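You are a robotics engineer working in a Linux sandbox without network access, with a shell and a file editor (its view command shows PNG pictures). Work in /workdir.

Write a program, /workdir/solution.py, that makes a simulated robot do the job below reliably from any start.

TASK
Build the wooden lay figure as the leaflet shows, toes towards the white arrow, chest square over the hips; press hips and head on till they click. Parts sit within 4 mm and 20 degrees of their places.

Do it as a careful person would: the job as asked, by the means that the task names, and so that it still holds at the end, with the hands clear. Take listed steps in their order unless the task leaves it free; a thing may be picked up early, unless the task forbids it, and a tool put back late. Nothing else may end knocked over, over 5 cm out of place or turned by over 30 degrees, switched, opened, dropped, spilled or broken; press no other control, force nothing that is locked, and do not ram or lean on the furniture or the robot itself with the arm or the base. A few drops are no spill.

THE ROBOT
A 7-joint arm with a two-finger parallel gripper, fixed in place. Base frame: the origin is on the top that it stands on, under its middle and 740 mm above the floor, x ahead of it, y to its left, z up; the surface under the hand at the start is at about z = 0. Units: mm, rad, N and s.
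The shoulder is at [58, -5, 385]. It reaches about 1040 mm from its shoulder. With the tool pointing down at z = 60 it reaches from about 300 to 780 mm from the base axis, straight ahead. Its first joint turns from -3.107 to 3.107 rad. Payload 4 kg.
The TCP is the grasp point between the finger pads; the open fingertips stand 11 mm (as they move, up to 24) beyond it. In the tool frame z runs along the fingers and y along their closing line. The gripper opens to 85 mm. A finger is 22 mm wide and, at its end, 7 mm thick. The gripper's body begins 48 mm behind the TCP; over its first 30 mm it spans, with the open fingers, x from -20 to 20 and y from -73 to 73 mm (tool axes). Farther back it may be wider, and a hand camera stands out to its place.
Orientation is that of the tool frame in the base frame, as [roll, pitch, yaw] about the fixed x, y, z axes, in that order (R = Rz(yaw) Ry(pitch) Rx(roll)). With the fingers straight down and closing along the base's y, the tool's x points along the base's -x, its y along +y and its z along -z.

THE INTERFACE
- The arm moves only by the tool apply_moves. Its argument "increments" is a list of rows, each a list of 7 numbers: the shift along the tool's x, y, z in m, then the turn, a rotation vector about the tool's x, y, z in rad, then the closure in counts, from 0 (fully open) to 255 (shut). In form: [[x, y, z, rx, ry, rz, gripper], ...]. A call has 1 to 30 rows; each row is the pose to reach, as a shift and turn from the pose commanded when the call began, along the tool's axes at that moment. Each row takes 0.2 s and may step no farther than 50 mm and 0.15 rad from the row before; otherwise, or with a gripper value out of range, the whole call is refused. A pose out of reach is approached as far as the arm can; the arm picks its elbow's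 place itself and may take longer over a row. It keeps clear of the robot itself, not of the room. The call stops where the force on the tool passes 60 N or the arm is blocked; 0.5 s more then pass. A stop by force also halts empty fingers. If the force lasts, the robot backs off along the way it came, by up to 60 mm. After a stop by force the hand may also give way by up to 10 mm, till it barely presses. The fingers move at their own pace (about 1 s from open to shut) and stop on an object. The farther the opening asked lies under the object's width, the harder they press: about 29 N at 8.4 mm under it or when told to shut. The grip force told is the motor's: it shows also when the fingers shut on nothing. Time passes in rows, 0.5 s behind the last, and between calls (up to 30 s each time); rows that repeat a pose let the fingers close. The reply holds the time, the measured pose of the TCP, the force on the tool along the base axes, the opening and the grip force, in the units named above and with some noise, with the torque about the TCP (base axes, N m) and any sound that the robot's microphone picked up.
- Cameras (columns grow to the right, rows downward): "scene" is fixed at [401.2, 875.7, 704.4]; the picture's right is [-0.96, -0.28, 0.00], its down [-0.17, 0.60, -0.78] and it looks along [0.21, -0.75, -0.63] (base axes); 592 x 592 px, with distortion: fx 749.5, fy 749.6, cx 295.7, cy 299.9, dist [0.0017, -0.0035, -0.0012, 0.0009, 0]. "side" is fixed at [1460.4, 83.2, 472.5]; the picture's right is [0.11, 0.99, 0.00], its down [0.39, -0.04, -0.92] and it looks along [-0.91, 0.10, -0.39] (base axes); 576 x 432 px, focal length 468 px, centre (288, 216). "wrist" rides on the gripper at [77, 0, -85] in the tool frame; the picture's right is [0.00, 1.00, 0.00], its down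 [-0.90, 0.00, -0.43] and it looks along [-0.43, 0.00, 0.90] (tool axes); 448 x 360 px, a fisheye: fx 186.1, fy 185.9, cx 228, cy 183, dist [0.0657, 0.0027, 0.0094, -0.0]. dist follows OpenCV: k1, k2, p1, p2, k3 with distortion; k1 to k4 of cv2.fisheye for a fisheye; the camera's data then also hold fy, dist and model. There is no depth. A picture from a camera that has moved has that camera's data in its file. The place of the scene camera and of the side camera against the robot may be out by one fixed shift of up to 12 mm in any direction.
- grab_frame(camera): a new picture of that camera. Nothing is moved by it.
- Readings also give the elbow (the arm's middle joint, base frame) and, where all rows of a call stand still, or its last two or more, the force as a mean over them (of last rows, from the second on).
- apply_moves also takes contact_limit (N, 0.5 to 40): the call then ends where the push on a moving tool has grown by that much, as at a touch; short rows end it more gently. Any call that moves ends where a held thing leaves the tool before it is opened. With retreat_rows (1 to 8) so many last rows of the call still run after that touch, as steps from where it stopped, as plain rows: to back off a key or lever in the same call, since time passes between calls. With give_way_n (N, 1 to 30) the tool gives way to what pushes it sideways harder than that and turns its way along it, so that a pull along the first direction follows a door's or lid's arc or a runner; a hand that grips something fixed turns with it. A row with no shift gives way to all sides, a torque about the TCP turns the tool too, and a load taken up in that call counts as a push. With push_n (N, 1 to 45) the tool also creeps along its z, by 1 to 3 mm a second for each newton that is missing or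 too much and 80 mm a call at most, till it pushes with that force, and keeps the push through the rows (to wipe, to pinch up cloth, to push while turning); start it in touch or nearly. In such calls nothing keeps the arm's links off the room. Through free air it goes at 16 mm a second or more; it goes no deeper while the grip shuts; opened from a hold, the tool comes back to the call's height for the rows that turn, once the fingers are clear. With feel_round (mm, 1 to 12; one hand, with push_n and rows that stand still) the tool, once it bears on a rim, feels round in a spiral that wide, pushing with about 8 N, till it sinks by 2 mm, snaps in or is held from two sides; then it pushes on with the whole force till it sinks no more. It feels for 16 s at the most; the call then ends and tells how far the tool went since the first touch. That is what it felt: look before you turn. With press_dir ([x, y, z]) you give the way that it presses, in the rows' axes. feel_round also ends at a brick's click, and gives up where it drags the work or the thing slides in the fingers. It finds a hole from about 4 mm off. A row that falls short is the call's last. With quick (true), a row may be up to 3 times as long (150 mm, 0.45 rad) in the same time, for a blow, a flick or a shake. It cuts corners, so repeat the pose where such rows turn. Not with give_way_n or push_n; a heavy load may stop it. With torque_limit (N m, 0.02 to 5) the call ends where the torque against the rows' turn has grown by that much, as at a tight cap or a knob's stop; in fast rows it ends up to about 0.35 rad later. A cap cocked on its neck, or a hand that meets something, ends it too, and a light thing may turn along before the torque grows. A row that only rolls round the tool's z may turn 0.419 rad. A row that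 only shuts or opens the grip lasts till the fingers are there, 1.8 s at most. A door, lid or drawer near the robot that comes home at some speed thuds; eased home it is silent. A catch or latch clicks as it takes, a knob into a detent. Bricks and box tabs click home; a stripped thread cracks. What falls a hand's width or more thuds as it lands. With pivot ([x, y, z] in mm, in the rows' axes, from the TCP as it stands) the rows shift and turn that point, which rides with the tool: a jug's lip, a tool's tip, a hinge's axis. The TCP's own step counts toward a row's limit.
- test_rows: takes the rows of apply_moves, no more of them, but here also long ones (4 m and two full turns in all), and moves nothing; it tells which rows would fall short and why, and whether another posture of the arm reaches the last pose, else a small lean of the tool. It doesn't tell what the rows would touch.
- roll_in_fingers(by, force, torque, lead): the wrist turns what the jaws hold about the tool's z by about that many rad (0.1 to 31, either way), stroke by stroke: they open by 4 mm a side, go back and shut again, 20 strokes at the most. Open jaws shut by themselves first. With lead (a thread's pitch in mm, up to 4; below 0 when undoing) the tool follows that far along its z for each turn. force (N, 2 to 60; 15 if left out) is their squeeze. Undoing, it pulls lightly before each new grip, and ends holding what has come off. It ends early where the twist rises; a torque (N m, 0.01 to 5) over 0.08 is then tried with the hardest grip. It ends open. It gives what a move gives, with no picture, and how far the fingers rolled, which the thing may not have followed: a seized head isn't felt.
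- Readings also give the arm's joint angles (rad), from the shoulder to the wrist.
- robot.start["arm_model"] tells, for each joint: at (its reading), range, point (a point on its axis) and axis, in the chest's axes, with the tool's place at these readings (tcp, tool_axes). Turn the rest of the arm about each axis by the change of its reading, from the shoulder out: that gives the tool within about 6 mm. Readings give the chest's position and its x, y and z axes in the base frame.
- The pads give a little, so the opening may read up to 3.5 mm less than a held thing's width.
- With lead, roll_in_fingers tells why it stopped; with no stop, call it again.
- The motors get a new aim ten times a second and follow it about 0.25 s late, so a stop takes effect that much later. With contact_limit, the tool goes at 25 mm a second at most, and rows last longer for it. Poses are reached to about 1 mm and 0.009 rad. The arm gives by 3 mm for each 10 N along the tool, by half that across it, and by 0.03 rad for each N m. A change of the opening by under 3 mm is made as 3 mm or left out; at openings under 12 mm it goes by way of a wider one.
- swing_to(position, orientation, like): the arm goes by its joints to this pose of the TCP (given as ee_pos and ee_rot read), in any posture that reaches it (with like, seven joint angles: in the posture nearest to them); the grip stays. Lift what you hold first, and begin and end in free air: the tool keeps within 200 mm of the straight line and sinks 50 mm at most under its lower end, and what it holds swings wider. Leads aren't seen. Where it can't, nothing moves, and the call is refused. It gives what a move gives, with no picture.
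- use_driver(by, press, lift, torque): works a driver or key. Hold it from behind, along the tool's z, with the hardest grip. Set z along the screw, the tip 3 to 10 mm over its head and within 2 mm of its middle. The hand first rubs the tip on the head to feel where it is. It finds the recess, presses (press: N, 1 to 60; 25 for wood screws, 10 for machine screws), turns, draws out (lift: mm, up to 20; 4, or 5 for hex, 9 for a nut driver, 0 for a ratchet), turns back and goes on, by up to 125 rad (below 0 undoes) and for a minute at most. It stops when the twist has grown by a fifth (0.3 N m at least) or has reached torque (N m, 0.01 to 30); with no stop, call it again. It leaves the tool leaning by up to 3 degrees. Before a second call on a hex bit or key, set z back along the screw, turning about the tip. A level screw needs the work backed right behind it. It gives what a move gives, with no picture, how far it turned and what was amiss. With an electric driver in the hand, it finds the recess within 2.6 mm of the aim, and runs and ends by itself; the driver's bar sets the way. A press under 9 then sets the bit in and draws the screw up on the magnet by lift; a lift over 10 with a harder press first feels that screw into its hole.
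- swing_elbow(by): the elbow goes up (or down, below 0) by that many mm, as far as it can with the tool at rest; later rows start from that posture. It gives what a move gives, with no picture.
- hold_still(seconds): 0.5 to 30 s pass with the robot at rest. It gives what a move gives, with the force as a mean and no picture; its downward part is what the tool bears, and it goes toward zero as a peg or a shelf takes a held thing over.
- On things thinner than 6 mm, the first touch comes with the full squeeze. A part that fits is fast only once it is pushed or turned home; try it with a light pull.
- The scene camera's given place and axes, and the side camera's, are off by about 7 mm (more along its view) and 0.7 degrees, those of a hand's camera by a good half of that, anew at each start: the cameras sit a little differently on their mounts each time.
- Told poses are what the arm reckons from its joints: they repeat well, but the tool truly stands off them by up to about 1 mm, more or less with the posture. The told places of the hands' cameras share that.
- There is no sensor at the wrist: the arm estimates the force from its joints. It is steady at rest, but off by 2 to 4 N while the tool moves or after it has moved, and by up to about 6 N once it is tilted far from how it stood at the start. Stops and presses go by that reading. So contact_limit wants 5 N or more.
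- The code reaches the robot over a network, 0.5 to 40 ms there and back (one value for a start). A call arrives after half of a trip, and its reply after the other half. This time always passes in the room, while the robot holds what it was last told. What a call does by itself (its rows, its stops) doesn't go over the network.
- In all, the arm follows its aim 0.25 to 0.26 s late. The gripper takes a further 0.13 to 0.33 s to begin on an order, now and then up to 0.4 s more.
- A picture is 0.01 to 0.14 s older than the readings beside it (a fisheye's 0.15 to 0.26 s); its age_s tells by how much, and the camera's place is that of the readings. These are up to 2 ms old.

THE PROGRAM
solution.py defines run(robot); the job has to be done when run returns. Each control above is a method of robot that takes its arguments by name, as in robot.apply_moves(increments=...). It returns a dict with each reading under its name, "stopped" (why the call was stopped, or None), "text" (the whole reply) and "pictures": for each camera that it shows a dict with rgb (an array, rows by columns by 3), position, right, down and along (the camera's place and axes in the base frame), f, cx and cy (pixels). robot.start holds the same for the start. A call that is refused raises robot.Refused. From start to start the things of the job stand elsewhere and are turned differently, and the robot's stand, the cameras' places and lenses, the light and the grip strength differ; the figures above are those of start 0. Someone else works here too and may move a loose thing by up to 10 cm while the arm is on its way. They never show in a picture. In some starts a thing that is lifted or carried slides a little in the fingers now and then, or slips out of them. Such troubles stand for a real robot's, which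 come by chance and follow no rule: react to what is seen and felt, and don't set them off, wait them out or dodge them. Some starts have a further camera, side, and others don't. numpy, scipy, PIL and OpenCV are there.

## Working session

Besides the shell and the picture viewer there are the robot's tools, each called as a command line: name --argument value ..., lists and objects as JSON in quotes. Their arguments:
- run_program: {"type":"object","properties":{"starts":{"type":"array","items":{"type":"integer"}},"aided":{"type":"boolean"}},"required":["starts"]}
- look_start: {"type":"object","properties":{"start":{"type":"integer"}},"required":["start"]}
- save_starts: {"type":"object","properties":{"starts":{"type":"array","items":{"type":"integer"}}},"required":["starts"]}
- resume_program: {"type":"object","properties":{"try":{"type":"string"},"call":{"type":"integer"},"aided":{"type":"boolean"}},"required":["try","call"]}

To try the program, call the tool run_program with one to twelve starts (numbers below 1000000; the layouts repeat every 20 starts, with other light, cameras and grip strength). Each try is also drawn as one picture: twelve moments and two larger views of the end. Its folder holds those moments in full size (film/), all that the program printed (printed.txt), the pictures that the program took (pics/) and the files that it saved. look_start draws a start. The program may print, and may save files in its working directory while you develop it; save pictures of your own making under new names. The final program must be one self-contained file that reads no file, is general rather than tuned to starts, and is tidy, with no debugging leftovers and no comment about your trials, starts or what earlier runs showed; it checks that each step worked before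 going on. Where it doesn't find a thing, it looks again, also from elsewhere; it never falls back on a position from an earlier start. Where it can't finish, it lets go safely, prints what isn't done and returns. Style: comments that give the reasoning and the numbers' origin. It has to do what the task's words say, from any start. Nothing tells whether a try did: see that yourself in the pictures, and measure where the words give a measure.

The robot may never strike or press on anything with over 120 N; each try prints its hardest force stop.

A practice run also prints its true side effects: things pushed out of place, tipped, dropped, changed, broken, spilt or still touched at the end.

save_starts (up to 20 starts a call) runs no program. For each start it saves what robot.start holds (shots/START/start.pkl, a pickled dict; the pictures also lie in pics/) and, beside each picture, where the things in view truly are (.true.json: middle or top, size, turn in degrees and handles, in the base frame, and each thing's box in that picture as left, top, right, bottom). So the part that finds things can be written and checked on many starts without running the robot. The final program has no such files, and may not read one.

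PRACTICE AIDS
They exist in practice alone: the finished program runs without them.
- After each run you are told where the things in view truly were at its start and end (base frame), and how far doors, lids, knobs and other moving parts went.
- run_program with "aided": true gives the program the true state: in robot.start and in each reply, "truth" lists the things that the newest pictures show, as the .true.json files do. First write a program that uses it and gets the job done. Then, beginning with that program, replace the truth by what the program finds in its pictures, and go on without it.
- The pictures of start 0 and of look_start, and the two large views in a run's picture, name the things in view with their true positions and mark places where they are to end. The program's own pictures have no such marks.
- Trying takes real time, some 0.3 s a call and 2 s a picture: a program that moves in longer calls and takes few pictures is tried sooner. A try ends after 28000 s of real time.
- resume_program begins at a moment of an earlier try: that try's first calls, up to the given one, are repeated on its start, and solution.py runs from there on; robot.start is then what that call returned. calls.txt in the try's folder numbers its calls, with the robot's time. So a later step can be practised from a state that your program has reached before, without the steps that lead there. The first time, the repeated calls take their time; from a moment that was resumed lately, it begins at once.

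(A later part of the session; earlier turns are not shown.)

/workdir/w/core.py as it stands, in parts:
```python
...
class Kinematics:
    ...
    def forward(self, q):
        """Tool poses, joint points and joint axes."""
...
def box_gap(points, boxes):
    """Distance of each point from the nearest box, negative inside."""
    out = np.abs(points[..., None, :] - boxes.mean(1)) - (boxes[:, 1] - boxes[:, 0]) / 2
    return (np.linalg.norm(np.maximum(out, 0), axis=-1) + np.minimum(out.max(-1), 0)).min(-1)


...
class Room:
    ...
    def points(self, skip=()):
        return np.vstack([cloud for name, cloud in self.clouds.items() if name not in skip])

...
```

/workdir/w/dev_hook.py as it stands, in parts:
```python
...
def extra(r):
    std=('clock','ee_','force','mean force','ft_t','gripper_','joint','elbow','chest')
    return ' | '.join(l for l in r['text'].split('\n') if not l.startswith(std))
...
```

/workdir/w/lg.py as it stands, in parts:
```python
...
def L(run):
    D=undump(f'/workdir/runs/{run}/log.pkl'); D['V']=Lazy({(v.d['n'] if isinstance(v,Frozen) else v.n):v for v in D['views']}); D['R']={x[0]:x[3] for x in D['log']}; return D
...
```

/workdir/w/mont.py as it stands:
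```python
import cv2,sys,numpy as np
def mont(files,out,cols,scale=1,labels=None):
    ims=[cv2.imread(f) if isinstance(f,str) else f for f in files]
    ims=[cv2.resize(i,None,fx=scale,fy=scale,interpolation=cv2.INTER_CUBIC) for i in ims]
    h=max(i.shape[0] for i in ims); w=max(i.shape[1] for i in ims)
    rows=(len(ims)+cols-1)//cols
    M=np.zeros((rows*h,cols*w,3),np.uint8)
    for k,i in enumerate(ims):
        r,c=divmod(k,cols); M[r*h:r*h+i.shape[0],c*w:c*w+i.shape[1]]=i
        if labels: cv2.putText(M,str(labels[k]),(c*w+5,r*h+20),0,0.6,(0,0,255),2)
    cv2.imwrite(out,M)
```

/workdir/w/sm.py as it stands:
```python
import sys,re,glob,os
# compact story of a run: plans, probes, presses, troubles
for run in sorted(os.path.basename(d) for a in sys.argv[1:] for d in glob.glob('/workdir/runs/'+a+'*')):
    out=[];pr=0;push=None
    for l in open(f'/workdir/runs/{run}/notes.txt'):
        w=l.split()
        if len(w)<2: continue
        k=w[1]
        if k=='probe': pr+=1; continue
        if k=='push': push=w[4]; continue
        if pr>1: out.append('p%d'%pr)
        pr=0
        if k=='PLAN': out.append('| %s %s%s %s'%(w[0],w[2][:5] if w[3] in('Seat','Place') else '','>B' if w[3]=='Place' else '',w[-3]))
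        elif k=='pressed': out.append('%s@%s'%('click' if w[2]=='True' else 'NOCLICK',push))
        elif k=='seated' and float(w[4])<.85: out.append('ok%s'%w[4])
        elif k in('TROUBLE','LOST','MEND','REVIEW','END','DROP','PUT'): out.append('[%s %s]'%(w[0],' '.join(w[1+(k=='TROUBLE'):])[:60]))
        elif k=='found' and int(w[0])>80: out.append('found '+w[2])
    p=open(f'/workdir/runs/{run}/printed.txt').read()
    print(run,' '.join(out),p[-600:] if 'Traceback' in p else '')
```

run_program --starts '[61,62,64,67,70,71,72,74,77,78,79]' --aided true

```text
start 61: the program ran to its end; ended at 1071 s after 803 calls; force stops 0; side effects: none; picture: runs/017_start61/film.png
truly, at the start (base frame, mm): figure shin middle [497.0, 239.0, 40.0], turned 127.0 degrees; figure thigh middle [440.0, 76.0, 37.0], turned 155.0 degrees; figure shin middle [364.0, 539.0, 40.0], turned 65.0 degrees; figure thigh middle [635.0, 445.0, 28.0], turned 83.0 degrees; figure waist ball middle [490.0, 154.0, 17.0], turned 33.0 degrees; figure chest middle [613.0, 320.0, 34.0], turned 132.0 degrees; figure arm middle [604.0, 633.0, 15.0], turned 60.0 degrees; figure arm middle [424.0, 549.0, 15.0], turned 80.0 degrees; figure hips middle [372.0, 148.0, 16.0], turned -99.0 degrees; figure head middle [500.0, 585.0, 21.0], turned -151.0 degrees; lay figure leaflet middle [170.0, 358.0, 133.0], turned 85.0 degrees; figure stand middle [465.0, 370.0, 80.0], turned 90.0 degrees; lay figure board middle [485.0, 370.0, 55.0], turned 90.0 degrees; yellow t-shirt middle [314.0, -101.0, 32.0], its own corners (two of the hem, then the upper outer ends) [[300.0, -16.0, 2.0], [318.0, -93.0, 1.0], [216.0, -149.0, 1.0], [388.0, -44.0, 1.0]], the middle of its top edge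 [287.0, -191.0, 2.0], 21% lying open
truly, at the end (base frame, mm): figure shin middle [478.0, 384.0, 56.0], turned 90.0 degrees; figure thigh middle [467.0, 358.0, 115.0], turned 110.0 degrees; figure shin middle [477.0, 359.0, 56.0], turned 92.0 degrees; figure thigh middle [468.0, 384.0, 115.0], turned -80.0 degrees; figure waist ball middle [467.0, 371.0, 179.0], turned -76.0 degrees; figure chest middle [467.0, 371.0, 212.0], turned -90.0 degrees; figure arm middle [467.0, 342.0, 196.0], turned -90.0 degrees; figure arm middle [468.0, 401.0, 196.0], turned 87.0 degrees; figure hips middle [467.0, 371.0, 194.0], turned 89.0 degrees; figure head middle [467.0, 372.0, 260.0], turned -92.0 degrees; lay figure leaflet middle [170.0, 358.0, 133.0], turned 85.0 degrees; figure stand middle [467.0, 371.0, 80.0], turned 89.0 degrees; lay figure board middle [485.0, 370.0, 55.0], turned 90.0 degrees
Setback: the arm does not lie as was thought.
Setback: the head does not lie as was thought.
Setback: the head does not lie as was thought.
The figure is built.
1341 1132

start 62: the program ran to its end; ended at 1784 s after 1422 calls; force stops 0; side effects: none; picture: runs/017_start62/film.png
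truly, at the start (base frame, mm): figure shin middle [385.0, 111.0, 40.0], turned -171.0 degrees; figure thigh middle [420.0, 188.0, 37.0], turned 48.0 degrees; figure shin middle [373.0, 243.0, 40.0], turned -29.0 degrees; figure thigh middle [357.0, 534.0, 37.0], turned 53.0 degrees; figure waist ball middle [585.0, 40.0, 12.0], turned 143.0 degrees; figure chest middle [571.0, 447.0, 34.0], turned -107.0 degrees; figure arm middle [653.0, 567.0, 6.0], turned 176.0 degrees; figure arm middle [455.0, 542.0, 15.0], turned 100.0 degrees; figure hips middle [485.0, 243.0, 19.0], turned -134.0 degrees; figure head middle [502.0, 679.0, 21.0], turned -36.0 degrees; lay figure leaflet middle [192.0, 359.0, 133.0], turned 87.0 degrees; figure stand middle [465.0, 370.0, 80.0], turned 90.0 degrees; lay figure board middle [485.0, 370.0, 55.0], turned 90.0 degrees
truly, at the end (base frame, mm): figure shin middle [478.0, 359.0, 56.0], turned 91.0 degrees; figure thigh middle [466.0, 385.0, 115.0], turned -158.0 degrees; figure shin middle [476.0, 385.0, 56.0], turned 92.0 degrees; figure thigh middle [467.0, 358.0, 115.0], turned -61.0 degrees; figure waist ball middle [467.0, 372.0, 179.0], turned -93.0 degrees; figure chest middle [466.0, 372.0, 212.0], turned -90.0 degrees; figure arm middle [466.0, 342.0, 196.0], turned -90.0 degrees; figure arm middle [467.0, 401.0, 196.0], turned 84.0 degrees; figure hips middle [467.0, 372.0, 194.0], turned 94.0 degrees; figure head middle [467.0, 372.0, 260.0], turned -176.0 degrees; lay figure leaflet middle [192.0, 359.0, 133.0], turned 87.0 degrees; figure stand middle [467.0, 372.0, 80.0], turned 93.0 degrees; lay figure board middle [486.0, 371.0, 55.0], turned 90.0 degrees
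Setback: a swing ended early (the held thing left the tool; the commanded pose is now the measured one).
Setback: the ball slipped out of the fingers.
Setback: the arm slipped out of the fingers.
Setback: the arm does not lie as was thought.
Setback: a swing ended early (the held thing left the tool; the commanded pose is now the measured one).
Setback: the head slipped out of the fingers.
Setback: the head does not lie as was thought.
Setback: a swing ended early (the held thing left the tool; the commanded pose is now the measured one).
Setback: the head slipped out of the fingers.
The figure is built.
2384 2134

start 64: the program ran to its end; ended at 1569 s after 1063 calls; force stops 0; side effects: none; picture: runs/017_start64/film.png
truly, at the start (base frame, mm): figure shin middle [684.0, -166.0, 40.0], turned -167.0 degrees; figure thigh middle [818.0, 51.0, 37.0], turned 33.0 degrees; figure shin middle [211.0, 214.0, 9.0], turned 10.0 degrees; figure thigh middle [402.0, 129.0, 37.0], turned -87.0 degrees; figure waist ball middle [859.0, -57.0, 17.0], turned 33.0 degrees; figure chest middle [620.0, 234.0, 34.0], turned -165.0 degrees; figure arm middle [505.0, 363.0, 20.0], turned -92.0 degrees; figure arm middle [475.0, 371.0, 13.0], turned 104.0 degrees; figure hips middle [733.0, -12.0, 19.0], turned -130.0 degrees; figure head middle [318.0, 356.0, 12.0], turned 150.0 degrees; lay figure leaflet middle [397.0, -144.0, 133.0], turned 143.0 degrees; figure stand middle [562.0, 96.0, 80.0], turned 135.0 degrees; lay figure board middle [576.0, 110.0, 55.0], turned 135.0 degrees
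truly, at the end (base frame, mm): figure shin middle [580.0, 95.0, 56.0], turned 134.0 degrees; figure thigh middle [554.0, 106.0, 115.0], turned -166.0 degrees; figure shin middle [561.0, 114.0, 56.0], turned 137.0 degrees; figure thigh middle [572.0, 88.0, 115.0], turned 46.0 degrees; figure waist ball middle [563.0, 97.0, 179.0], turned 169.0 degrees; figure chest middle [563.0, 97.0, 212.0], turned -46.0 degrees; figure arm middle [580.0, 74.0, 196.0], turned -71.0 degrees; figure arm middle [542.0, 118.0, 196.0], turned 135.0 degrees; figure hips middle [562.0, 97.0, 195.0], turned 135.0 degrees; figure head middle [563.0, 99.0, 260.0], turned 121.0 degrees; figure stand middle [563.0, 97.0, 80.0], turned 134.0 degrees; lay figure leaflet middle [397.0, -144.0, 133.0], turned 143.0 degrees; lay figure board middle [576.0, 110.0, 55.0], turned 135.0 degrees
Setback: the arm does not lie as was thought.
Setback: there is no way to take the thigh again.
Setback: there is no way to take the thigh again.
Setback: there is no way to take the thigh again.
Setback: there is no way to take the arm again.
Setback: the arm does not lie as was thought.
Setback: there is no way to take the arm again.
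Not done: the arm is not home.
1903 1561

start 67: the program ran to its end; ended at 1117 s after 822 calls; force stops 0; side effects: none; picture: runs/017_start67/film.png
truly, at the start (base frame, mm): figure shin middle [441.0, 57.0, 40.0], turned -29.0 degrees; figure thigh middle [648.0, 73.0, 10.0], turned -76.0 degrees; figure shin middle [363.0, 329.0, 40.0], turned -168.0 degrees; figure thigh middle [385.0, 461.0, 37.0], turned -86.0 degrees; figure waist ball middle [564.0, 32.0, 8.0], turned 139.0 degrees; figure chest middle [581.0, 334.0, 34.0], turned -109.0 degrees; figure arm middle [378.0, 662.0, 15.0], turned 83.0 degrees; figure arm middle [488.0, 555.0, 15.0], turned -116.0 degrees; figure hips middle [663.0, 174.0, 11.0], turned 46.0 degrees; figure head middle [486.0, 605.0, 21.0], turned 50.0 degrees; yellow t-shirt middle [314.0, -101.0, 32.0], its own corners (two of the hem, then the upper outer ends) [[300.0, -16.0, 2.0], [318.0, -93.0, 1.0], [216.0, -149.0, 1.0], [388.0, -44.0, 1.0]], the middle of its top edge [287.0, -191.0, 2.0], 21% lying open
truly, at the end (base frame, mm): figure shin middle [477.0, 382.0, 56.0], turned 90.0 degrees; figure thigh middle [466.0, 357.0, 115.0], turned 84.0 degrees; figure shin middle [476.0, 356.0, 56.0], turned 86.0 degrees; figure thigh middle [467.0, 383.0, 115.0], turned -118.0 degrees; figure waist ball middle [467.0, 370.0, 179.0], turned 97.0 degrees; figure chest middle [467.0, 370.0, 212.0], turned 86.0 degrees; figure arm middle [469.0, 399.0, 196.0], turned 82.0 degrees; figure arm middle [465.0, 340.0, 196.0], turned -97.0 degrees; figure hips middle [466.0, 370.0, 194.0], turned 88.0 degrees; figure head middle [467.0, 371.0, 260.0], turned 159.0 degrees; figure stand middle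 [466.0, 370.0, 80.0], turned 88.0 degrees; lay figure leaflet middle [173.0, 414.0, 133.0], turned 82.0 degrees
The figure is built.
1470 1222

start 70: the program ran to its end; ended at 1188 s after 834 calls; force stops 0; side effects: none; picture: runs/017_start70/film.png
truly, at the start (base frame, mm): figure shin middle [661.0, 198.0, 9.0], turned -178.0 degrees; figure thigh middle [532.0, 176.0, 37.0], turned -12.0 degrees; figure shin middle [493.0, 507.0, 40.0], turned 121.0 degrees; figure thigh middle [632.0, 515.0, 28.0], turned -31.0 degrees; figure waist ball middle [582.0, 66.0, 17.0], turned -133.0 degrees; figure chest middle [566.0, 315.0, 34.0], turned -111.0 degrees; figure arm middle [381.0, 578.0, 15.0], turned 102.0 degrees; figure arm middle [465.0, 716.0, 6.0], turned -85.0 degrees; figure hips middle [386.0, 201.0, 19.0], turned 144.0 degrees; figure head middle [501.0, 665.0, 21.0], turned -161.0 degrees; lay figure leaflet middle [168.0, 370.0, 133.0], turned 78.0 degrees
truly, at the end (base frame, mm): figure shin middle [475.0, 384.0, 56.0], turned 88.0 degrees; figure thigh middle [465.0, 358.0, 115.0], turned -134.0 degrees; figure shin middle [475.0, 358.0, 56.0], turned 93.0 degrees; figure thigh middle [465.0, 384.0, 115.0], turned -173.0 degrees; figure waist ball middle [465.0, 371.0, 179.0], turned 143.0 degrees; figure chest middle [465.0, 371.0, 212.0], turned -93.0 degrees; figure arm middle [466.0, 401.0, 196.0], turned 86.0 degrees; figure arm middle [463.0, 342.0, 196.0], turned -100.0 degrees; figure hips middle [465.0, 371.0, 194.0], turned 91.0 degrees; figure head middle [465.0, 371.0, 260.0], turned 84.0 degrees; figure stand middle [465.0, 371.0, 80.0], turned 90.0 degrees; lay figure leaflet middle [168.0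, 370.0, 133.0], turned 78.0 degrees
Setback: the head does not lie as was thought.
Setback: a swing ended early (the held thing left the tool; the commanded pose is now the measured one).
Setback: the head slipped out of the fingers.
solution.py:2215: UserWarning: Gimbal lock detected. Setting third angle to zero since it is not possible to uniquely determine all angles.
  self.driver.swing(route)
The figure is built.
1429 1199

start 71: the program ran to its end; ended at 706 s after 563 calls; force stops 0; side effects: none; picture: runs/017_start71/film.png
truly, at the start (base frame, mm): figure shin middle [556.0, 218.0, 40.0], turned -78.0 degrees; figure thigh middle [367.0, 105.0, 37.0], turned -31.0 degrees; figure shin middle [268.0, 303.0, 9.0], turned -2.0 degrees; figure thigh middle [312.0, 438.0, 37.0], turned 124.0 degrees; figure waist ball middle [499.0, 122.0, 17.0], turned -85.0 degrees; figure chest middle [529.0, 493.0, 34.0], turned 177.0 degrees; figure arm middle [394.0, 620.0, 15.0], turned -41.0 degrees; figure arm middle [327.0, 675.0, 14.0], turned -45.0 degrees; figure hips middle [355.0, 269.0, 19.0], turned 107.0 degrees; figure head middle [486.0, 707.0, 21.0], turned -28.0 degrees; figure stand middle [415.0, 420.0, 80.0], turned 90.0 degrees; lay figure board middle [435.0, 420.0, 55.0], turned 90.0 degrees; lay figure leaflet middle [115.0, 479.0, 133.0], turned 92.0 degrees
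truly, at the end (base frame, mm): figure shin middle [426.0, 407.0, 56.0], turned 91.0 degrees; figure thigh middle [415.0, 433.0, 115.0], turned 61.0 degrees; figure shin middle [425.0, 434.0, 56.0], turned 96.0 degrees; figure thigh middle [415.0, 407.0, 115.0], turned -129.0 degrees; figure waist ball middle [499.0, 122.0, 17.0], turned -85.0 degrees; figure chest middle [529.0, 493.0, 34.0], turned 177.0 degrees; figure arm middle [394.0, 620.0, 15.0], turned -41.0 degrees; figure arm middle [326.0, 676.0, 13.0], turned -46.0 degrees; figure hips middle [444.0, 211.0, 19.0], turned 90.0 degrees; figure head middle [486.0, 707.0, 21.0], turned -28.0 degrees; figure stand middle [415.0, 420.0, 80.0], turned 90.0 degrees
Setback: the robot refused a swing (it found no way there; nothing moved).
Setback: the robot refused a swing (it found no way there; nothing moved).
Setback: the robot refused a swing (it found no way there; nothing moved).
Setback: the robot refused a swing (it found no way there; nothing moved).
Setback: the robot refused a swing (it found no way there; nothing moved).
Setback: the robot refused a swing (it found no way there; nothing moved).
Setback: the robot refused a swing (it found no way there; nothing moved).
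Setback: the robot refused a swing (it found no way there; nothing moved).
Setback: the robot refused a swing (it found no way there; nothing moved).
Setback: the robot refused a swing (it found no way there; nothing moved).
Setback: the robot refused a swing (it found no way there; nothing moved).
Setback: the robot refused a swing (it found no way there; nothing moved).
Setback: the robot refused a swing (it found no way there; nothing moved).
Setback: the robot refused a swing (it found no way there; nothing moved).
Setback: the robot refused a swing (it found no way there; nothing moved).
Not done: a hips is not in the figure; a ball is not in the figure; a chest is not in the figure; a arm is not in the figure; a arm is not in the figure; a head is not in the figure.
1015 836

start 72: the program ran to its end; ended at 1226 s after 888 calls; force stops 0; side effects: none; picture: runs/017_start72/film.png
truly, at the start (base frame, mm): figure shin middle [780.0, 35.0, 40.0], turned -115.0 degrees; figure thigh middle [733.0, -5.0, 37.0], turned 69.0 degrees; figure shin middle [220.0, 202.0, 9.0], turned -126.0 degrees; figure thigh middle [641.0, -6.0, 37.0], turned 83.0 degrees; figure waist ball middle [756.0, -66.0, 17.0], turned 83.0 degrees; figure chest middle [656.0, 194.0, 34.0], turned -42.0 degrees; figure arm middle [477.0, 424.0, 13.0], turned 176.0 degrees; figure arm middle [598.0, 310.0, 6.0], turned -131.0 degrees; figure hips middle [650.0, -154.0, 15.0], turned 35.0 degrees; figure head middle [343.0, 384.0, 12.0], turned 10.0 degrees; folded yellow t-shirt middle [121.0, 332.0, 37.0], turned 136.0 degrees; folded yellow t-shirt middle [116.0, 322.0, 16.0], turned 134.0 degrees; shirt board middle [120.0, 325.0, 3.0], turned 135.0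 degrees; figure stand middle [562.0, 95.0, 80.0], turned 135.0 degrees; lay figure board middle [576.0, 110.0, 55.0], turned 135.0 degrees
truly, at the end (base frame, mm): figure shin middle [580.0, 92.0, 56.0], turned 124.0 degrees; figure thigh middle [554.0, 105.0, 115.0], turned -98.0 degrees; figure shin middle [561.0, 112.0, 56.0], turned 134.0 degrees; figure thigh middle [571.0, 87.0, 115.0], turned 128.0 degrees; figure waist ball middle [562.0, 96.0, 179.0], turned -146.0 degrees; figure chest middle [563.0, 95.0, 212.0], turned -46.0 degrees; figure arm middle [542.0, 117.0, 196.0], turned 133.0 degrees; figure arm middle [583.0, 75.0, 196.0], turned -44.0 degrees; figure hips middle [562.0, 96.0, 194.0], turned 133.0 degrees; figure head middle [562.0, 95.0, 260.0], turned -107.0 degrees; figure stand middle [562.0, 96.0, 80.0], turned 135.0 degrees; lay figure leaflet middle [417.0, -138.0, 133.0], turned 134.0 degrees; lay figure board middle [576.0, 110.0, 55.0], turned 135.0 degrees
Setback: a swing ended early (the held thing left the tool; the commanded pose is now the measured one).
Setback: the arm slipped out of the fingers.
Setback: something has been moved.
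Setback: the arm does not lie as was thought.
Setback: something has been moved.
The figure is built.
1465 1255

start 74: the program ran to its end; ended at 1098 s after 775 calls; force stops 0; side effects: none; picture: runs/017_start74/film.png
truly, at the start (base frame, mm): figure shin middle [385.0, 80.0, 40.0], turned 63.0 degrees; figure thigh middle [412.0, 155.0, 37.0], turned -102.0 degrees; figure shin middle [390.0, 419.0, 40.0], turned 61.0 degrees; figure thigh middle [326.0, 383.0, 37.0], turned -137.0 degrees; figure waist ball middle [400.0, 17.0, 17.0], turned -99.0 degrees; figure chest middle [542.0, 231.0, 34.0], turned -21.0 degrees; figure arm middle [299.0, 493.0, 15.0], turned 5.0 degrees; figure arm middle [366.0, 475.0, 15.0], turned 72.0 degrees; figure hips middle [528.0, 114.0, 19.0], turned 7.0 degrees; figure head middle [474.0, 662.0, 12.0], turned -3.0 degrees; figure stand middle [415.0, 320.0, 80.0], turned 90.0 degrees; lay figure board middle [435.0, 320.0, 55.0], turned 90.0 degrees
truly, at the end (base frame, mm): figure shin middle [426.0, 334.0, 56.0], turned 90.0 degrees; figure thigh middle [415.0, 334.0, 115.0], turned 69.0 degrees; figure shin middle [425.0, 308.0, 56.0], turned 92.0 degrees; figure thigh middle [415.0, 307.0, 115.0], turned -1.0 degrees; figure waist ball middle [415.0, 321.0, 179.0], turned 80.0 degrees; figure chest middle [415.0, 321.0, 212.0], turned 90.0 degrees; figure arm middle [415.0, 350.0, 196.0], turned 89.0 degrees; figure arm middle [415.0, 291.0, 196.0], turned -91.0 degrees; figure hips middle [415.0, 320.0, 194.0], turned -88.0 degrees; figure head middle [415.0, 321.0, 259.0], turned -89.0 degrees; lay figure leaflet middle [141.0, 376.0, 133.0], turned 92.0 degrees
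Setback: there is no way to take the thigh again.
Setback: there is no way to take the thigh again.
Setback: there is no way to take the thigh again.
Setback: the head does not lie as was thought.
Not done: the thigh is not home.
1357 1202

start 77: the program ran to its end; ended at 1075 s after 766 calls; force stops 0; side effects: none; picture: runs/017_start77/film.png
truly, at the start (base frame, mm): figure shin middle [679.0, 69.0, 9.0], turned 2.0 degrees; figure thigh middle [434.0, -102.0, 28.0], turned -100.0 degrees; figure shin middle [588.0, 393.0, 40.0], turned 86.0 degrees; figure thigh middle [356.0, 267.0, 37.0], turned 81.0 degrees; figure waist ball middle [482.0, -28.0, 17.0], turned 174.0 degrees; figure chest middle [600.0, 224.0, 34.0], turned -104.0 degrees; figure arm middle [580.0, 444.0, 15.0], turned -121.0 degrees; figure arm middle [622.0, 507.0, 15.0], turned -164.0 degrees; figure hips middle [636.0, 23.0, 15.0], turned 52.0 degrees; figure head middle [496.0, 581.0, 21.0], turned 27.0 degrees; yellow t-shirt middle [314.0, -201.0, 32.0], its own corners (two of the hem, then the upper outer ends) [[300.0, -116.0, 2.0], [318.0, -193.0, 1.0], [216.0, -249.0, 1.0], [388.0, -144.0, 1.0]], the middle of its top edge [286.0, -291.0, 2.0], 21% lying open
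truly, at the end (base frame, mm): figure shin middle [476.0, 257.0, 56.0], turned 89.0 degrees; figure thigh middle [465.0, 257.0, 115.0], turned -10.0 degrees; figure shin middle [476.0, 283.0, 56.0], turned 90.0 degrees; figure thigh middle [466.0, 283.0, 115.0], turned -129.0 degrees; figure waist ball middle [466.0, 270.0, 179.0], turned 43.0 degrees; figure chest middle [465.0, 270.0, 212.0], turned -91.0 degrees; figure arm middle [466.0, 299.0, 196.0], turned 86.0 degrees; figure arm middle [464.0, 241.0, 196.0], turned -94.0 degrees; figure hips middle [465.0, 270.0, 194.0], turned -91.0 degrees; figure head middle [465.0, 269.0, 260.0], turned -68.0 degrees; figure stand middle [465.0, 270.0, 80.0], turned 90.0 degrees; lay figure board middle [485.0, 270.0, 55.0], turned 90.0 degrees
Setback: a swing ended early (the held thing left the tool; the commanded pose is now the measured one).
Setback: the ball slipped out of the fingers.
Setback: the arm slipped out of the fingers.
Setback: there is no way to take the thigh again.
Setback: there is no way to take the thigh again.
Setback: there is no way to take the thigh again.
Not done: the thigh is not home.
1334 1119

start 78: the program ran to its end; ended at 1029 s after 767 calls; force stops 0; side effects: none; picture: runs/017_start78/film.png
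truly, at the start (base frame, mm): figure shin middle [774.0, 61.0, 40.0], turned 130.0 degrees; figure thigh middle [730.0, -3.0, 37.0], turned -100.0 degrees; figure shin middle [444.0, 141.0, 40.0], turned -104.0 degrees; figure thigh middle [660.0, 24.0, 37.0], turned 16.0 degrees; figure waist ball middle [795.0, -56.0, 17.0], turned -175.0 degrees; figure chest middle [720.0, 155.0, 34.0], turned 23.0 degrees; figure arm middle [450.0, 247.0, 15.0], turned -158.0 degrees; figure arm middle [394.0, 194.0, 15.0], turned 97.0 degrees; figure hips middle [851.0, 82.0, 14.0], turned 112.0 degrees; figure head middle [365.0, 430.0, 13.0], turned -63.0 degrees; figure stand middle [562.0, 96.0, 80.0], turned 135.0 degrees; lay figure board middle [576.0, 110.0, 55.0], turned 135.0 degrees; lay figure leaflet middle [488.0, -150.0, 133.0], turned 135.0 degrees
truly, at the end (base frame, mm): figure shin middle [562.0, 112.0, 56.0], turned 134.0 degrees; figure thigh middle [554.0, 105.0, 115.0], turned 170.0 degrees; figure shin middle [581.0, 94.0, 56.0], turned 126.0 degrees; figure thigh middle [572.0, 87.0, 115.0], turned 167.0 degrees; figure waist ball middle [563.0, 96.0, 179.0], turned -25.0 degrees; figure chest middle [563.0, 96.0, 212.0], turned 137.0 degrees; figure arm middle [584.0, 75.0, 196.0], turned -47.0 degrees; figure arm middle [542.0, 116.0, 196.0], turned 136.0 degrees; figure hips middle [563.0, 96.0, 194.0], turned 136.0 degrees; figure head middle [563.0, 97.0, 260.0], turned 104.0 degrees; figure stand middle [563.0, 96.0, 80.0], turned 136.0 degrees; lay figure board middle [576.0, 110.0, 55.0], turned 135.0 degrees; lay figure leaflet middle [488.0, -150.0, 133.0], turned 135.0 degrees
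truly, parts that move: brown mailer right front ear turns from 90 (shut) to 0 (open) degrees: -0 at the start, -0 to -0 on the way, -0 at the end; brown mailer front wall turns from 90 (shut) to 0 (open) degrees: 0 at the start, 0 to 0 on the way, 0 at the end
Setback: the arm does not lie as was thought.
The figure is built.
1311 1112

start 79: the program ran to its end; ended at 1000 s after 732 calls; force stops 0; side effects: none; picture: runs/017_start79/film.png
truly, at the start (base frame, mm): figure shin middle [753.0, 72.0, 40.0], turned 57.0 degrees; figure thigh middle [698.0, -60.0, 37.0], turned 28.0 degrees; figure shin middle [566.0, -73.0, 40.0], turned -68.0 degrees; figure thigh middle [604.0, 293.0, 28.0], turned 104.0 degrees; figure waist ball middle [739.0, -37.0, 17.0], turned 124.0 degrees; figure chest middle [689.0, 126.0, 34.0], turned -150.0 degrees; figure arm middle [476.0, 374.0, 15.0], turned 15.0 degrees; figure arm middle [543.0, 370.0, 6.0], turned -142.0 degrees; figure hips middle [735.0, -195.0, 14.0], turned -130.0 degrees; figure head middle [391.0, 368.0, 21.0], turned 41.0 degrees; lay figure leaflet middle [382.0, -139.0, 133.0], turned 142.0 degrees; figure stand middle [562.0, 96.0, 80.0], turned 135.0 degrees; lay figure board middle [576.0, 110.0, 55.0], turned 135.0 degrees
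truly, at the end (base frame, mm): figure shin middle [579.0, 94.0, 56.0], turned 134.0 degrees; figure thigh middle [554.0, 105.0, 115.0], turned -169.0 degrees; figure shin middle [562.0, 112.0, 56.0], turned 134.0 degrees; figure thigh middle [572.0, 87.0, 115.0], turned -105.0 degrees; figure waist ball middle [563.0, 97.0, 179.0], turned 122.0 degrees; figure chest middle [563.0, 96.0, 212.0], turned -47.0 degrees; figure arm middle [583.0, 75.0, 196.0], turned -47.0 degrees; figure arm middle [543.0, 118.0, 196.0], turned 134.0 degrees; figure hips middle [563.0, 96.0, 194.0], turned 135.0 degrees; figure head middle [563.0, 96.0, 260.0], turned -105.0 degrees; figure stand middle [563.0, 96.0, 80.0], turned 135.0 degrees; lay figure leaflet middle [382.0, -139.0, 133.0], turned 142.0 degrees; lay figure board middle [576.0, 110.0, 55.0], turned 135.0 degrees
Setback: the ball does not lie as was thought.
The figure is built.
1319 1113
```

```bash
cd /workdir; cp -r src bak/src_017; python w/sm.py 017 | cut -c1-1500
```

```text
017_start61 | 61 shin L29,30 | 110 shin L22,22 | 161 thigh L0,0 | 209 thigh L15,14 | 259 hips>B L10,13 | 287 hips L46,52 click@11.7 | 357 ball L1,0 | 411 chest L0,0 | 463 arm>B L2,1 | 496 arm L58,30 [511 the arm does not lie as was thought] | 511 arm L58,30 | 562 arm>B L36,37 | 594 arm L58,30 | 646 head>B L21,22 [661 the head does not lie as was thought] | 661 head>B L23,29 [678 the head does not lie as was thought] | 678 head>B L19,14 | 708 head L15,60 click@5.1 [800 REVIEW 5] [800 END] 
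017_start62 | 62 shin L29,30 | 118 shin L29,30 | 170 thigh L0,0 | 221 thigh L0,0 | 271 hips>B L2,1 | 300 hips L46,52 p36 click@9.0 | 729 ball L4,45 [755 a swing ended early (the held thing left the tool; the comma] [757 LOST ball] [757 the ball slipped out of the fingers] found ball | 774 ball L1,0 p6 | 878 chest L7,7 | 927 arm>B L8,8 | 958 arm L58,30 [984 LOST arm] [984 the arm slipped out of the fingers] found arm | 998 arm>B L45,46 | 1027 arm L13,75 | 1081 arm>B L5,5 [1097 the arm does not lie as was thought] | 1097 arm L2,0 | 1150 arm L58,30 | 1202 head>B L47,47 | 1234 head L15,60 [1260 a swing ended early (the held thing left the tool; the comma] [1262 LOST head] [1262 the head slipped out of the fingers] found head | 1276 head>B L7,7 [1291 the head does not lie as was thought] | 1291 head>B L9,9 [1315 a swing ended early (the held thing left the tool; the comma] [1317 LOST head] [1317 the head slipped out of the fingers] found head | 1331 head L6,82 click@6.9 [1419 REVIEW 5] [1419 END] 
017_start64 | 62 shin>B L23,24 | 91 shin L58,30 | 144 shin>B L0,0 | 176 shin L22,22 | 224 thigh L7,7 | 275 thigh L21,22 | 329 hips L38,60 click@11.7 | 393 ball L27,29 | 446 chest L1,0 p2 | 501 arm>B L31,1 [516 the arm does not lie as was thought] | 516 arm>B L34,1 | 546 arm L58,30 | 599 arm L2,0 ok0.34 [677 REVIEW 5] [677 LOST arm] [703 REVIEW 5] found arm [722 MEND thigh 3 0.0 False] [722 there is no way to take the thigh again] [722 MEND thigh 3 0.0 False] [722 there is no way to take the thigh again] [722 MEND thigh 3 0.0 False] [722 there is no way to take the thigh again] | 722 arm L51,37 p2 | 786 arm L2,0 ok0.67 [873 REVIEW 5] [873 MEND chest 0.0 4.32 False] | 873  L7,7 [903 MEND arm 15 -6.53 False] [903 there is no way to take the arm again] [903 MEND arm 15 -6.53 False] | 903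  L5,5 [918 the arm does not lie as was thought] [918 MEND arm 0.0 -19.17 False] [918 there is no way to take the arm again] | 918 arm L19,74 p3 | 977 head L16,60 click@1.1 [1061 REVIEW 5] [1061 END] 
017_start67 | 62 shin L30,29 | 111 shin L22,22 | 163 thigh L9,74 | 215 thigh L0,0 | 266 hips>B L20,6 | 293 hips L53,45 p4 click@11.6 | 398 ball L3,0 | 449 chest L0,0 | 502 arm>B L2,1 | 532 arm L58,30 | 586 arm>B L12,12 | 619 arm L2,0 | 678 arm L14,74 | 731 head L31,45 click@3.1 [820 REVIEW 5] [820 END] 
017_start70 | 65 shin>B L6,1 | 94 shin L58,29 | 148 shin L22,22 | 196 thigh L0,0 | 245 thigh L23,22 | 298 hips L38,60 click@6.3 | 358 ball L2,0 ok0.64 [438 REVIEW 6] | 438 chest L0,0 | 492 arm>B L1,1 | 524 arm L58,30 p2 | 583 arm>B L28,30 | 614 arm L13,75 p3 [675 MEND chest 0.0 4.68 False] | 675  L0,0 | 689 head>B L31,32 [705 the head does not lie as was thought] | 705 head>B L28,26 [727 a swing ended early (the held thing left the tool; the comma] [729 LOST head] [729 the head slipped out of the fingers] found head | 743 head L10,90 click@3.1 ok0.82 [832 REVIEW 5] [832 END] 
017_start71 | 63 shin>B L2,1 | 93 shin L58,29 | 147 shin L22,22 | 201 thigh L0,0 | 254 thigh L8,7 | 303 hips L39,60 [333 the robot refused a swing (it found no way there; nothing mo] [335 PUT hips Seat 0.75] [338 the robot refused a swing (it found no way there; nothing mo] [340 PUT hips Seat 0.82] [343 the robot refused a swing (it found no way there; nothing mo] [345 PUT hips Place 0.23] | 355 hips L38,60 [383 the robot refused a swing (it found no way there; nothing mo] [385 PUT hips Seat 1.07] [389 the robot refused a swing (it found no way there; nothing mo] [391 PUT hips Seat 0.8] [393 the robot refused a swing (it found no way there; nothing mo] [395 PUT hips Place 0.41] | 410 hips L38,60 [442 the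 robot refused a swing (it found no way there; nothing mo] [444 PUT hips Seat 0.75] [448 the robot refused a swing (it found no way there; nothing mo] [450 PUT hips Seat 0.87] [452 the robot refused a swing (it found no way there; nothing mo] [454 PUT hips Place 0.48] | 461 hips L38,60 [491 the robot refused a swing (it found no way there; nothing mo] [493 PUT hips Seat 0.72] [496 the robot refused a swing (it found no way there; nothing mo] [498 PUT hips Seat 1.47] [501 the robot refused a swing (it found no way there; nothing mo] [503 PUT hips Place 0.57] | 512 hips L38,60 [540 the robot refused a swing (it found no way there; nothing mo] [542 PUT hips Seat 1.15] [546 the robot refused a swing (it found no way there; nothing mo] [548 PUT hips Seat 1.47] [550 the robot refuse
017_start72 | 61 shin>B L25,24 | 90 shin L43,45 | 140 shin>B L14,14 | 172 shin L22,22 | 227 thigh L0,0 | 276 thigh L7,7 | 326 hips>B L21,16 | 359 hips L53,45 click@7.3 | 415 ball L6,7 | 467 chest L0,0 | 517 arm>B L6,1 [541 a swing ended early (the held thing left the tool; the comma] [543 LOST arm] [543 the arm slipped out of the fingers] found arm | 556 arm>B L4,8 | 584 arm L58,30 [591 LOST arm] [591 something has been moved] found arm | 607 arm L58,30 [624 LOST arm] [624 the arm does not lie as was thought] found arm | 640 arm L58,30 | 694 arm>B L1,1 | 723 arm L58,30 [730 LOST arm] [730 something has been moved] found arm | 749 arm L13,74 | 801 head L13,67 click@1.6 [886 REVIEW 5] [886 END] 
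017_start74 | 61 shin L29,30 | 111 shin L22,22 | 165 thigh L7,7 | 218 thigh L0,0 | 271 hips L60,37 click@4.9 ok0.64 [360 REVIEW 6] [360 MEND thigh 3 0.0 False] [360 there is no way to take the thigh again] [360 MEND thigh 3 0.0 False] [360 there is no way to take the thigh again] [360 MEND thigh 3 0.0 False] [360 there is no way to take the thigh again] | 360 ball L6,7 | 411 chest L0,0 | 466 arm L58,30 | 531 arm>B L1,1 | 561 arm L58,30 p3 | 636 head L24,60 [651 the head does not lie as was thought] | 651 head>B L21,15 | 679 head L23,52 click@5.8 [773 REVIEW 5] [773 END] 
017_start77 | 63 shin L5,82 | 115 shin L22,22 | 168 thigh L7,7 | 220 thigh L0,0 | 270 hips>B L6,1 | 301 hips L61,37 click@8.0 ok0.8 | 361 ball L1,0 [383 a swing ended early (the held thing left the tool; the comma] [385 LOST ball] [385 the ball slipped out of the fingers] found ball | 398 ball L3,0 | 446 chest L1,0 | 496 arm L13,75 | 548 arm>B L22,30 [572 LOST arm] [572 the arm slipped out of the fingers] found arm | 586 arm>B L16,37 | 616 arm L58,29 p2 | 672 head L24,59 click@1.8 [763 REVIEW 5] [763 MEND thigh 3 -0.0 False] [763 there is no way to take the thigh again] [763 MEND thigh 3 -0.0 False] [763 there is no way to take the thigh again] [763 MEND thigh 3 -0.0 False] [763 there is no way to take the thigh again] [763 END] 
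017_start78 | 62 shin L29,30 | 112 shin L30,29 | 163 thigh L7,7 | 213 thigh L7,7 | 267 hips>B L18,21 | 298 hips L46,52 click@8.6 | 358 ball L21,22 | 412 chest L7,7 | 464 arm L59,30 [483 the arm does not lie as was thought] | 483 arm L58,30 | 533 arm L2,0 p2 | 595 arm>B L2,1 | 625 arm L58,30 | 679 head L17,60 click@1.8 [765 REVIEW 5] [765 END] 
017_start79 | 63 shin L22,22 | 115 shin L30,29 | 167 thigh L0,0 | 218 thigh L1,0 | 268 hips L33,60 click@9.2 | 331 ball L6,7 [347 LOST ball] [347 the ball does not lie as was thought] found ball | 362 ball L1,0 | 410 chest L0,0 | 462 arm>B L1,1 | 492 arm L58,30 | 544 arm L2,0 ok0.83 | 596 arm L52,37 | 647 head L2,74 click@3.2 [730 REVIEW 5] [730 END] 
```

```bash
cd /workdir/runs; grep -n -B14 -m1 "MEND thigh" 017_start74/notes.txt | cut -c1-170; echo; grep -n "exam thigh" 017_start77/notes.txt 017_start64/notes.txt| cut -c1-150; echo; grep -n -A40 "^5[0-9][0-9] PLAN hips\|^4[0-9][0-9] PLAN hips" 017_start71/notes.txt | cut -c1-150 | head -40; cat ../w/lg.py
```

```text
89-331  seated hips 3 0.64 169.0
90-360 REVIEW 6
91-360  follow 6 0.86 1996.0 [-0.17 -0.12 -0.26] [-0.02 -0.04  0.07]
92-360   exam shin 6 1 0.93 315.0 [-0.45  0.05] 0.0 2.31
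93-360   exam shin 6 1 0.93 316.0 [ 0.48 -0.13] 0.0 -1.28
94-360   exam thigh 6 1 0.83 215.0 [-0.48  0.14] 0.0 -0.0
95-360   exam thigh 6 9 0.76 214.0 [ 0.44 -0.24] 0.0 0.0
96-360   exam hips 6 1 0.85 273.0 [ 0.06 -0.12] 0.0 0.0
97-360  follow 6 0.88 1998.0 [0.01 0.04 0.03] [ 0.   -0.02 -0.14]
98-360   exam shin 6 1 0.94 313.0 [-0.5   0.03] 0.0 2.43
99-360   exam shin 6 1 0.93 315.0 [ 0.49 -0.11] 0.0 -1.19
100-360   exam thigh 6 1 0.84 213.0 [-0.49  0.11] 0.0 -0.0
101-360   exam thigh 6 9 0.81 216.0 [ 0.44 -0.24] 3 0.0
102-360   exam hips 6 1 0.84 271.0 [ 0.06 -0.09] 0.0 0.0
103:360 MEND thigh 3 0.0 False

017_start77/notes.txt:54:220   exam thigh 3 1 0.95 189.0 [-0.32  0.05] 0.0 0.0
017_start77/notes.txt:68:270   exam thigh 3 1 0.97 158.0 [0.49 0.12] 0.0 0.0
017_start77/notes.txt:205:763   exam thigh 5 1 0.81 144.0 [-0.46  0.2 ] 0.0 -0.0
017_start77/notes.txt:206:763   exam thigh 5 9 0.76 126.0 [ 0.43 -0.13] 0.0 0.0
017_start77/notes.txt:216:763   exam thigh 5 9 0.88 147.0 [-0.47  0.17] 3 -0.0
017_start77/notes.txt:217:763   exam thigh 5 9 0.75 129.0 [ 0.11 -0.38] 0.0 0.0
017_start64/notes.txt:71:275   exam thigh 3 1 0.93 182.0 [-0.28  0.15] 0.0 -0.0
017_start64/notes.txt:85:329   exam thigh 3 1 0.94 119.0 [0.48 0.03] 0.0 0.0
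017_start64/notes.txt:189:677   exam thigh 5 9 0.84 136.0 [-0.42  0.27] 3 0.0
017_start64/notes.txt:190:677   exam thigh 5 1 0.94 140.0 [ 0.48 -0.15] 0.0 0.0
017_start64/notes.txt:199:677   exam thigh 5 2 0.81 134.0 [-0.09  0.34] 0.0 -0.0
017_start64/notes.txt:200:677   exam thigh 5 1 0.94 140.0 [ 0.45 -0.21] 0.0 0.0
017_start64/notes.txt:212:703   exam thigh 5 9 0.84 141.0 [-0.48  0.15] 3 0.0
017_start64/notes.txt:213:703   exam thigh 5 1 0.91 140.0 [ 0.41 -0.28] 0.0 0.0
017_start64/notes.txt:220:703   exam thigh 5 2 0.84 141.0 [-0.48  0.14] 3 0.0
017_start64/notes.txt:221:703   exam thigh 5 1 0.89 140.0 [ 0.42 -0.28] 0.0 0.0
017_start64/notes.txt:285:873   exam thigh 5 2 0.81 124.0 [-0.28  0.41] 0.0 0.0
017_start64/notes.txt:286:873   exam thigh 5 1 0.9 128.0 [ 0.37 -0.33] 0.0 0.0
017_start64/notes.txt:294:873   exam thigh 5 9 0.79 123.0 [-0.23  0.44] 0.0 0.0
017_start64/notes.txt:295:873   exam thigh 5 1 0.9 125.0 [ 0.37 -0.34] 0.0 0.0
017_start64/notes.txt:361:1061   exam thigh 5 9 0.78 114.0 [-0.26  0.43] 0.0 0.0
017_start64/notes.txt:362:1061   exam thigh 5 1 0.85 126.0 [ 0.47 -0.17] 0.0 0.0
017_start64/notes.txt:372:1061   exam thigh 5 9 0.79 114.0 [-0.25  0.43] 0.0 0.0
017_start64/notes.txt:373:1061   exam thigh 5 1 0.86 126.0 [ 0.49 -0.08] 0.0 0.0

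109:410 PLAN hips Seat c1.5(0.6 0.9) L38,60 d0 o64-52
110-424 take hips 3 0.99 [-1.05 -0.11  0.29] [-0.92 -1.08  0.04]
111-426  at None [-0.85  0.23 -0.26] [-0.04 -0.06 -0.09]
112-428  width 51.8 52.2 31.0 [ 0.05 -0.37 -0.26] [-0.04 -0.06 -0.09]
113-431  hold 0.93 94.0 [-0.21  1.27 -0.23] [ 0.46 -0.05 -0.94] 51.8
114-442 TROUBLE the robot refused a swing (it found no way there; nothing moved) 
115-444  hold 0.78 93.0 [ 0.97 -0.47 -1.87] [ 0.05 -1.85 -0.16] 51.8
116-444 PUT hips Seat 0.75
117-448 TROUBLE the robot refused a swing (it found no way there; nothing moved) 
118-450  hold 0.87 93.0 [-0.36 -0.07  0.39] [ 0.13  0.12 -0.01] 51.8
119-450 PUT hips Seat 0.87
120-452 TROUBLE the robot refused a swing (it found no way there; nothing moved) 
121-454  hold 0.87 93.0 [-0.06 -0.06  0.05] [ 0.03 -0.    0.03] 51.8
122-454 PUT hips Place 0.48
123-458  hold 0.97 93.0 [-0.76  0.18  1.48] [0.13 1.76 0.37] 51.8
124-459  parked None [-0.3   0.46  1.6 ] [ 0.25 -0.05  0.16]
125:461 PLAN hips Seat c2.8(1.2 1.5) L38,60 d0 o64-52
126-475 take hips 3 0.97 [0.   0.82 0.84] [0.46 2.37 0.29]
127-477  at None [ 0.16 -0.42 -0.42] [ 0.09 -0.17 -0.22]
128-479  width 51.8 52.2 25.9 [-0.94 -0.12 -0.52] [ 0.09 -0.17 -0.22]
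129-482  hold 0.84 95.0 [ 0.56  0.2  -0.59] [-1.38 -0.31  0.91] 51.8
130-491 TROUBLE the robot refused a swing (it found no way there; nothing moved) 
131-493  hold 1.0 94.0 [-0.45  0.21  1.1 ] [-0.35  0.68  0.45] 51.8
132-493 PUT hips Seat 0.72
133-496 TROUBLE the robot refused a swing (it found no way there; nothing moved) 
134-498  hold 1.0 94.0 [ 0.    0.03 -0.01] [ 0.06  0.03 -0.06] 51.8
135-498 PUT hips Seat 1.47
136-501 TROUBLE the robot refused a swing (it found no way there; nothing moved) 
137-503  hold 1.0 94.0 [-0.01  0.01  0.  ] [ 0.05 -0.06 -0.04] 51.8
138-503 PUT hips Place 0.57
139-509  hold 0.93 90.0 [-0.02  0.4  -0.39] [-0.59 -0.28 -0.98] 51.8
140-510  parked None [-0.44  0.01  1.56] [ 0.05 -0.2   0.01]
141:512 PLAN hips Seat c1.6(0.9 0.7) L38,60 d0 o64-52
142-526 take hips 3 0.93 [-0.4   1.    0.41] [-1.67  0.63 -1.41]
143-528  at None [-0.39  0.13  0.06] [0.08 0.03 0.1 ]
144-530  width 51.8 52.2 31.4 [-0.19  0.13  0.26] [0.08 0.03 0.21]
145-533  hold 0.95 95.0 [ 0.54  0.25 -0.76] [-0.24 -0.85  0.36] 51.8
146-540 TROUBLE the robot refused a swing (it found no way there; nothing moved) 
147-542  hold 0.93 95.0 [ 0.27 -0.13 -0.28] [-0.32 -0.32  0.09] 51.8
148-542 PUT hips Seat 1.15
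import sys
exec(open('/workdir/w/core.py').read()); exec(open('/workdir/w/dev_hook.py').read())
from mont import mont
def draw(b,w,others=(),size=130,s=3,at=None):
    bs=b if isinstance(b,list) else [b]
    c=w.project(bs[0].middle if at is None else at); o=np.round(c)-size//2
    im=cv2.warpAffine(w.rgb[...,::-1].copy(),np.float32([[s,0,-o[0]*s],[0,s,-o[1]*s]]),(int(size*s),int(size*s)),flags=cv2.INTER_CUBIC)
    for b in bs:
      for u in (w.project(b.outline(w,others)[0])-o)*s: cv2.circle(im,tuple(np.round(u*8).astype(int)),5,(255,0,0),-1,cv2.LINE_AA,3)
    return im
class Lazy(dict):
    def __getitem__(s,n):
        v=dict.__getitem__(s,n)
        if isinstance(v,Frozen): v=v.thaw(); s[n]=v
        return v
def L(run):
    D=undump(f'/workdir/runs/{run}/log.pkl'); D['V']=Lazy({(v.d['n'] if isinstance(v,Frozen) else v.n):v for v in D['views']}); D['R']={x[0]:x[3] for x in D['log']}; return D
def CK(run,n):
    import glob,re
    c=max(c for c in (int(re.findall(r'ck(\d+)',f)[0]) for f in glob.glob(f'/workdir/runs/{run}/ck*.pkl')) if c<=n)
    return undump(f'/workdir/runs/{run}/ck{c}.pkl')
def show(log,a,b):
    for n,name,k,r in log:
        if a<=n<=b and name!='grab_frame':
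            inc=k.get('increments'); kk={x:y for x,y in k.items() if x not in('increments','like','orientation')}
            print(n,name[:5],(len(inc),(np.array(inc[-1][:6])*1000).round(1)) if inc else '',kk,r.get('clock'),r.get('ee_pos'),r.get('ee_rot'),r.get('force'),r.get('gripper_width'),extra(r)[:300])
```

```bash
cd /workdir/w; export OMP_NUM_THREADS=1 OPENBLAS_NUM_THREADS=1; sed -n 328,340p ../runs/017_start71/calls.txt | cut -c1-260;  python - <<'E' 2>&1 | grep -v Warn
from lg import *
D=L('017_start71'); kin=D['job'].driver.kin
print(kin.low,kin.high)
for n,name,k,r in D['log']:
    if name=='swing_to' and (320<n<346 or 375<n<392): print(n,np.array(k['like']),np.array(r['joint angles']),r['ee_pos'],r['elbow'],extra(r)[:100])
E
```

```text
328 463.9 s swing_to
329 464.8 s swing_to
330 465.9 s hold_still
331 465.9 s grab_frame
332 467.1 s hold_still
333 467.1 s grab_frame
334 468.3 s hold_still
335 468.3 s grab_frame
336 469.5 s swing_to
337 471.4 s swing_to
338 473.4 s swing_to
339 475.6 s swing_to
340 477.0 s swing_to
[-3.05 -2.2  -3.05  0.03 -3.05 -2.04 -3.05] [3.05 2.2  3.05 2.53 3.05 2.04 3.05]
325 [ 0.61  0.8  -0.03  1.45 -0.17  1.55 -0.29] [ 0.6   0.79 -0.04  1.45 -0.17  1.55 -0.29] [318.9, 258.2, 242.8] [309.9, 165.9, 680.0] 
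326 [ 1.09  0.88  0.33  1.63  0.1   1.12 -0.86] [ 1.08  0.88  0.31  1.63  0.12  1.12 -0.88] [368.0, 231.2, 147.1] [218.0, 284.1, 651.1] 
327 [ 1.57  0.97  0.7   1.8   0.36  0.7  -1.44] [ 1.58  0.97  0.71  1.81  0.35  0.69 -1.42] [433.3, 285.3, 166.1] [64.8, 350.0, 618.0] 
329 [ 1.81  1.02  0.89  1.89  0.49  0.48 -1.72] [ 1.82  1.03  0.9   1.89  0.45  0.48 -1.69] [434.6, 348.7, 201.8] [-22.9, 352.9, 599.1] 
332 [ 1.88  1.03  0.94  1.91  0.49  0.43 -1.77] [ 1.89  1.04  0.96  1.92  0.46  0.42 -1.74] [429.5, 366.7, 211.8] [-45.9, 349.9, 593.1] 
377 [ 0.43  1.02 -0.02  0.78 -0.52  1.77 -0.96] [ 0.42  1.02 -0.03  0.78 -0.51  1.77 -0.96] [490.0, 367.2, 290.8] [390.0, 143.2, 604.0] 
378 [ 0.97  0.99  0.34  1.17 -0.12  1.3  -1.29] [ 0.96  0.99  0.32  1.18 -0.1   1.29 -1.31] [453.9, 346.5, 155.4] [268.0, 285.7, 613.1] 
379 [ 1.51  0.96  0.71  1.57  0.27  0.83 -1.61] [ 1.51  0.96  0.71  1.57  0.28  0.83 -1.62] [470.7, 352.3, 200.8] [85.9, 346.2, 623.1] 
381 [ 1.79  0.95  0.9   1.77  0.47  0.59 -1.78] [ 1.8   0.95  0.91  1.77  0.46  0.59 -1.76] [451.5, 385.6, 249.6] [-8.8, 338.0, 625.1] 
388 [ 1.86  1.01  0.94  1.82  0.5   0.49 -1.86] [ 1.86  1.01  0.95  1.82  0.48  0.49 -1.84] [442.7, 395.7, 237.3] [-35.9, 347.1, 602.9] 
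```

```bash
cd /workdir/w; export OMP_NUM_THREADS=1 OPENBLAS_NUM_THREADS=1; python - <<'E' 2>&1 | grep -v Warn
from lg import *
import glob
mast=np.array([[[-95,135,105],[-45,185,900]]],float)
for run in sorted(glob.glob('/workdir/runs/017*')):
    D=L(os.path.basename(run)); kin=D['job'].driver.kin
    q=np.array([r['joint angles'] for n,name,k,r in D['log'] if 'joint angles' in r])
    P=kin.forward(q)[1]; S=P[:,1,None]+np.linspace(0,1,30)[:,None]*(P[:,3]-P[:,1])[:,None]
    g=box_gap(S,mast).min(1); print(run[-7:],kin.points[1],'min gap',np.sort(g)[[0,10,30]],q[g.argmin()])
E
python - <<'E'
import cv2,numpy as np
a=[cv2.imread(f'/workdir/shots/{l}/pics/'+sorted(f for f in __import__('os').listdir(f'/workdir/shots/{l}/pics') if f.endswith('scene.png'))[0]) for l in (11,0)]
cv2.imwrite('a.png',np.hstack([cv2.resize(x,(500,500)) for x in a]))
E
```

```text
start61 [ 62.1   -5.11 384.9 ] min gap [152.33 161.34 163.88] [ 1.2   0.85  0.04  1.86 -0.21  0.05  0.15]
start62 [ 64.    -3.51 384.9 ] min gap [127.31 139.77 157.31] [ 1.44  0.63 -0.07  2.26  1.64  1.32  0.27]
start64 [ 62.3   -4.68 384.9 ] min gap [149.23 160.3  169.02] [ 1.23  1.42  0.01  1.02  0.7   1.53 -2.62]
start67 [ 62.1   -4.61 385.  ] min gap [113.43 128.53 152.25] [ 1.55  0.83 -0.11  2.07  1.45  1.41 -2.96]
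start70 [ 65.4  -1.  384.9] min gap [124.69 134.14 143.83] [ 1.46  0.69 -0.08  2.03  1.52  1.36  0.43]
start71 [ 62.8   -4.51 384.8 ] min gap [ 46.34  50.57 118.37] [ 1.9   0.72  1.01  1.72  0.53  0.76 -1.62]
start72 [ 63.8  -3.7 384.8] min gap [157.26 168.22 172.52] [ 1.14  1.3   0.55  1.69  1.    0.59 -2.59]
start74 [ 59.2  -5.2 384.8] min gap [143.34 153.95 158.71] [ 1.29  1.24  0.07  0.87  0.41  0.86 -0.62]
start77 [ 60.3   -5.51 384.8 ] min gap [130.75 139.29 168.1 ] [ 1.41  0.59 -0.1   2.43  1.62  1.35  0.14]
start78 [ 60.9   -5.28 384.9 ] min gap [ 89.07 133.59 145.67] [ 1.71  0.43  1.05  1.73 -0.54  0.9  -2.73]
start79 [ 61.6   -5.08 384.9 ] min gap [152.72 158.97 169.77] [ 1.19  1.42 -0.01  0.86  0.75  1.5  -2.4 ]
```

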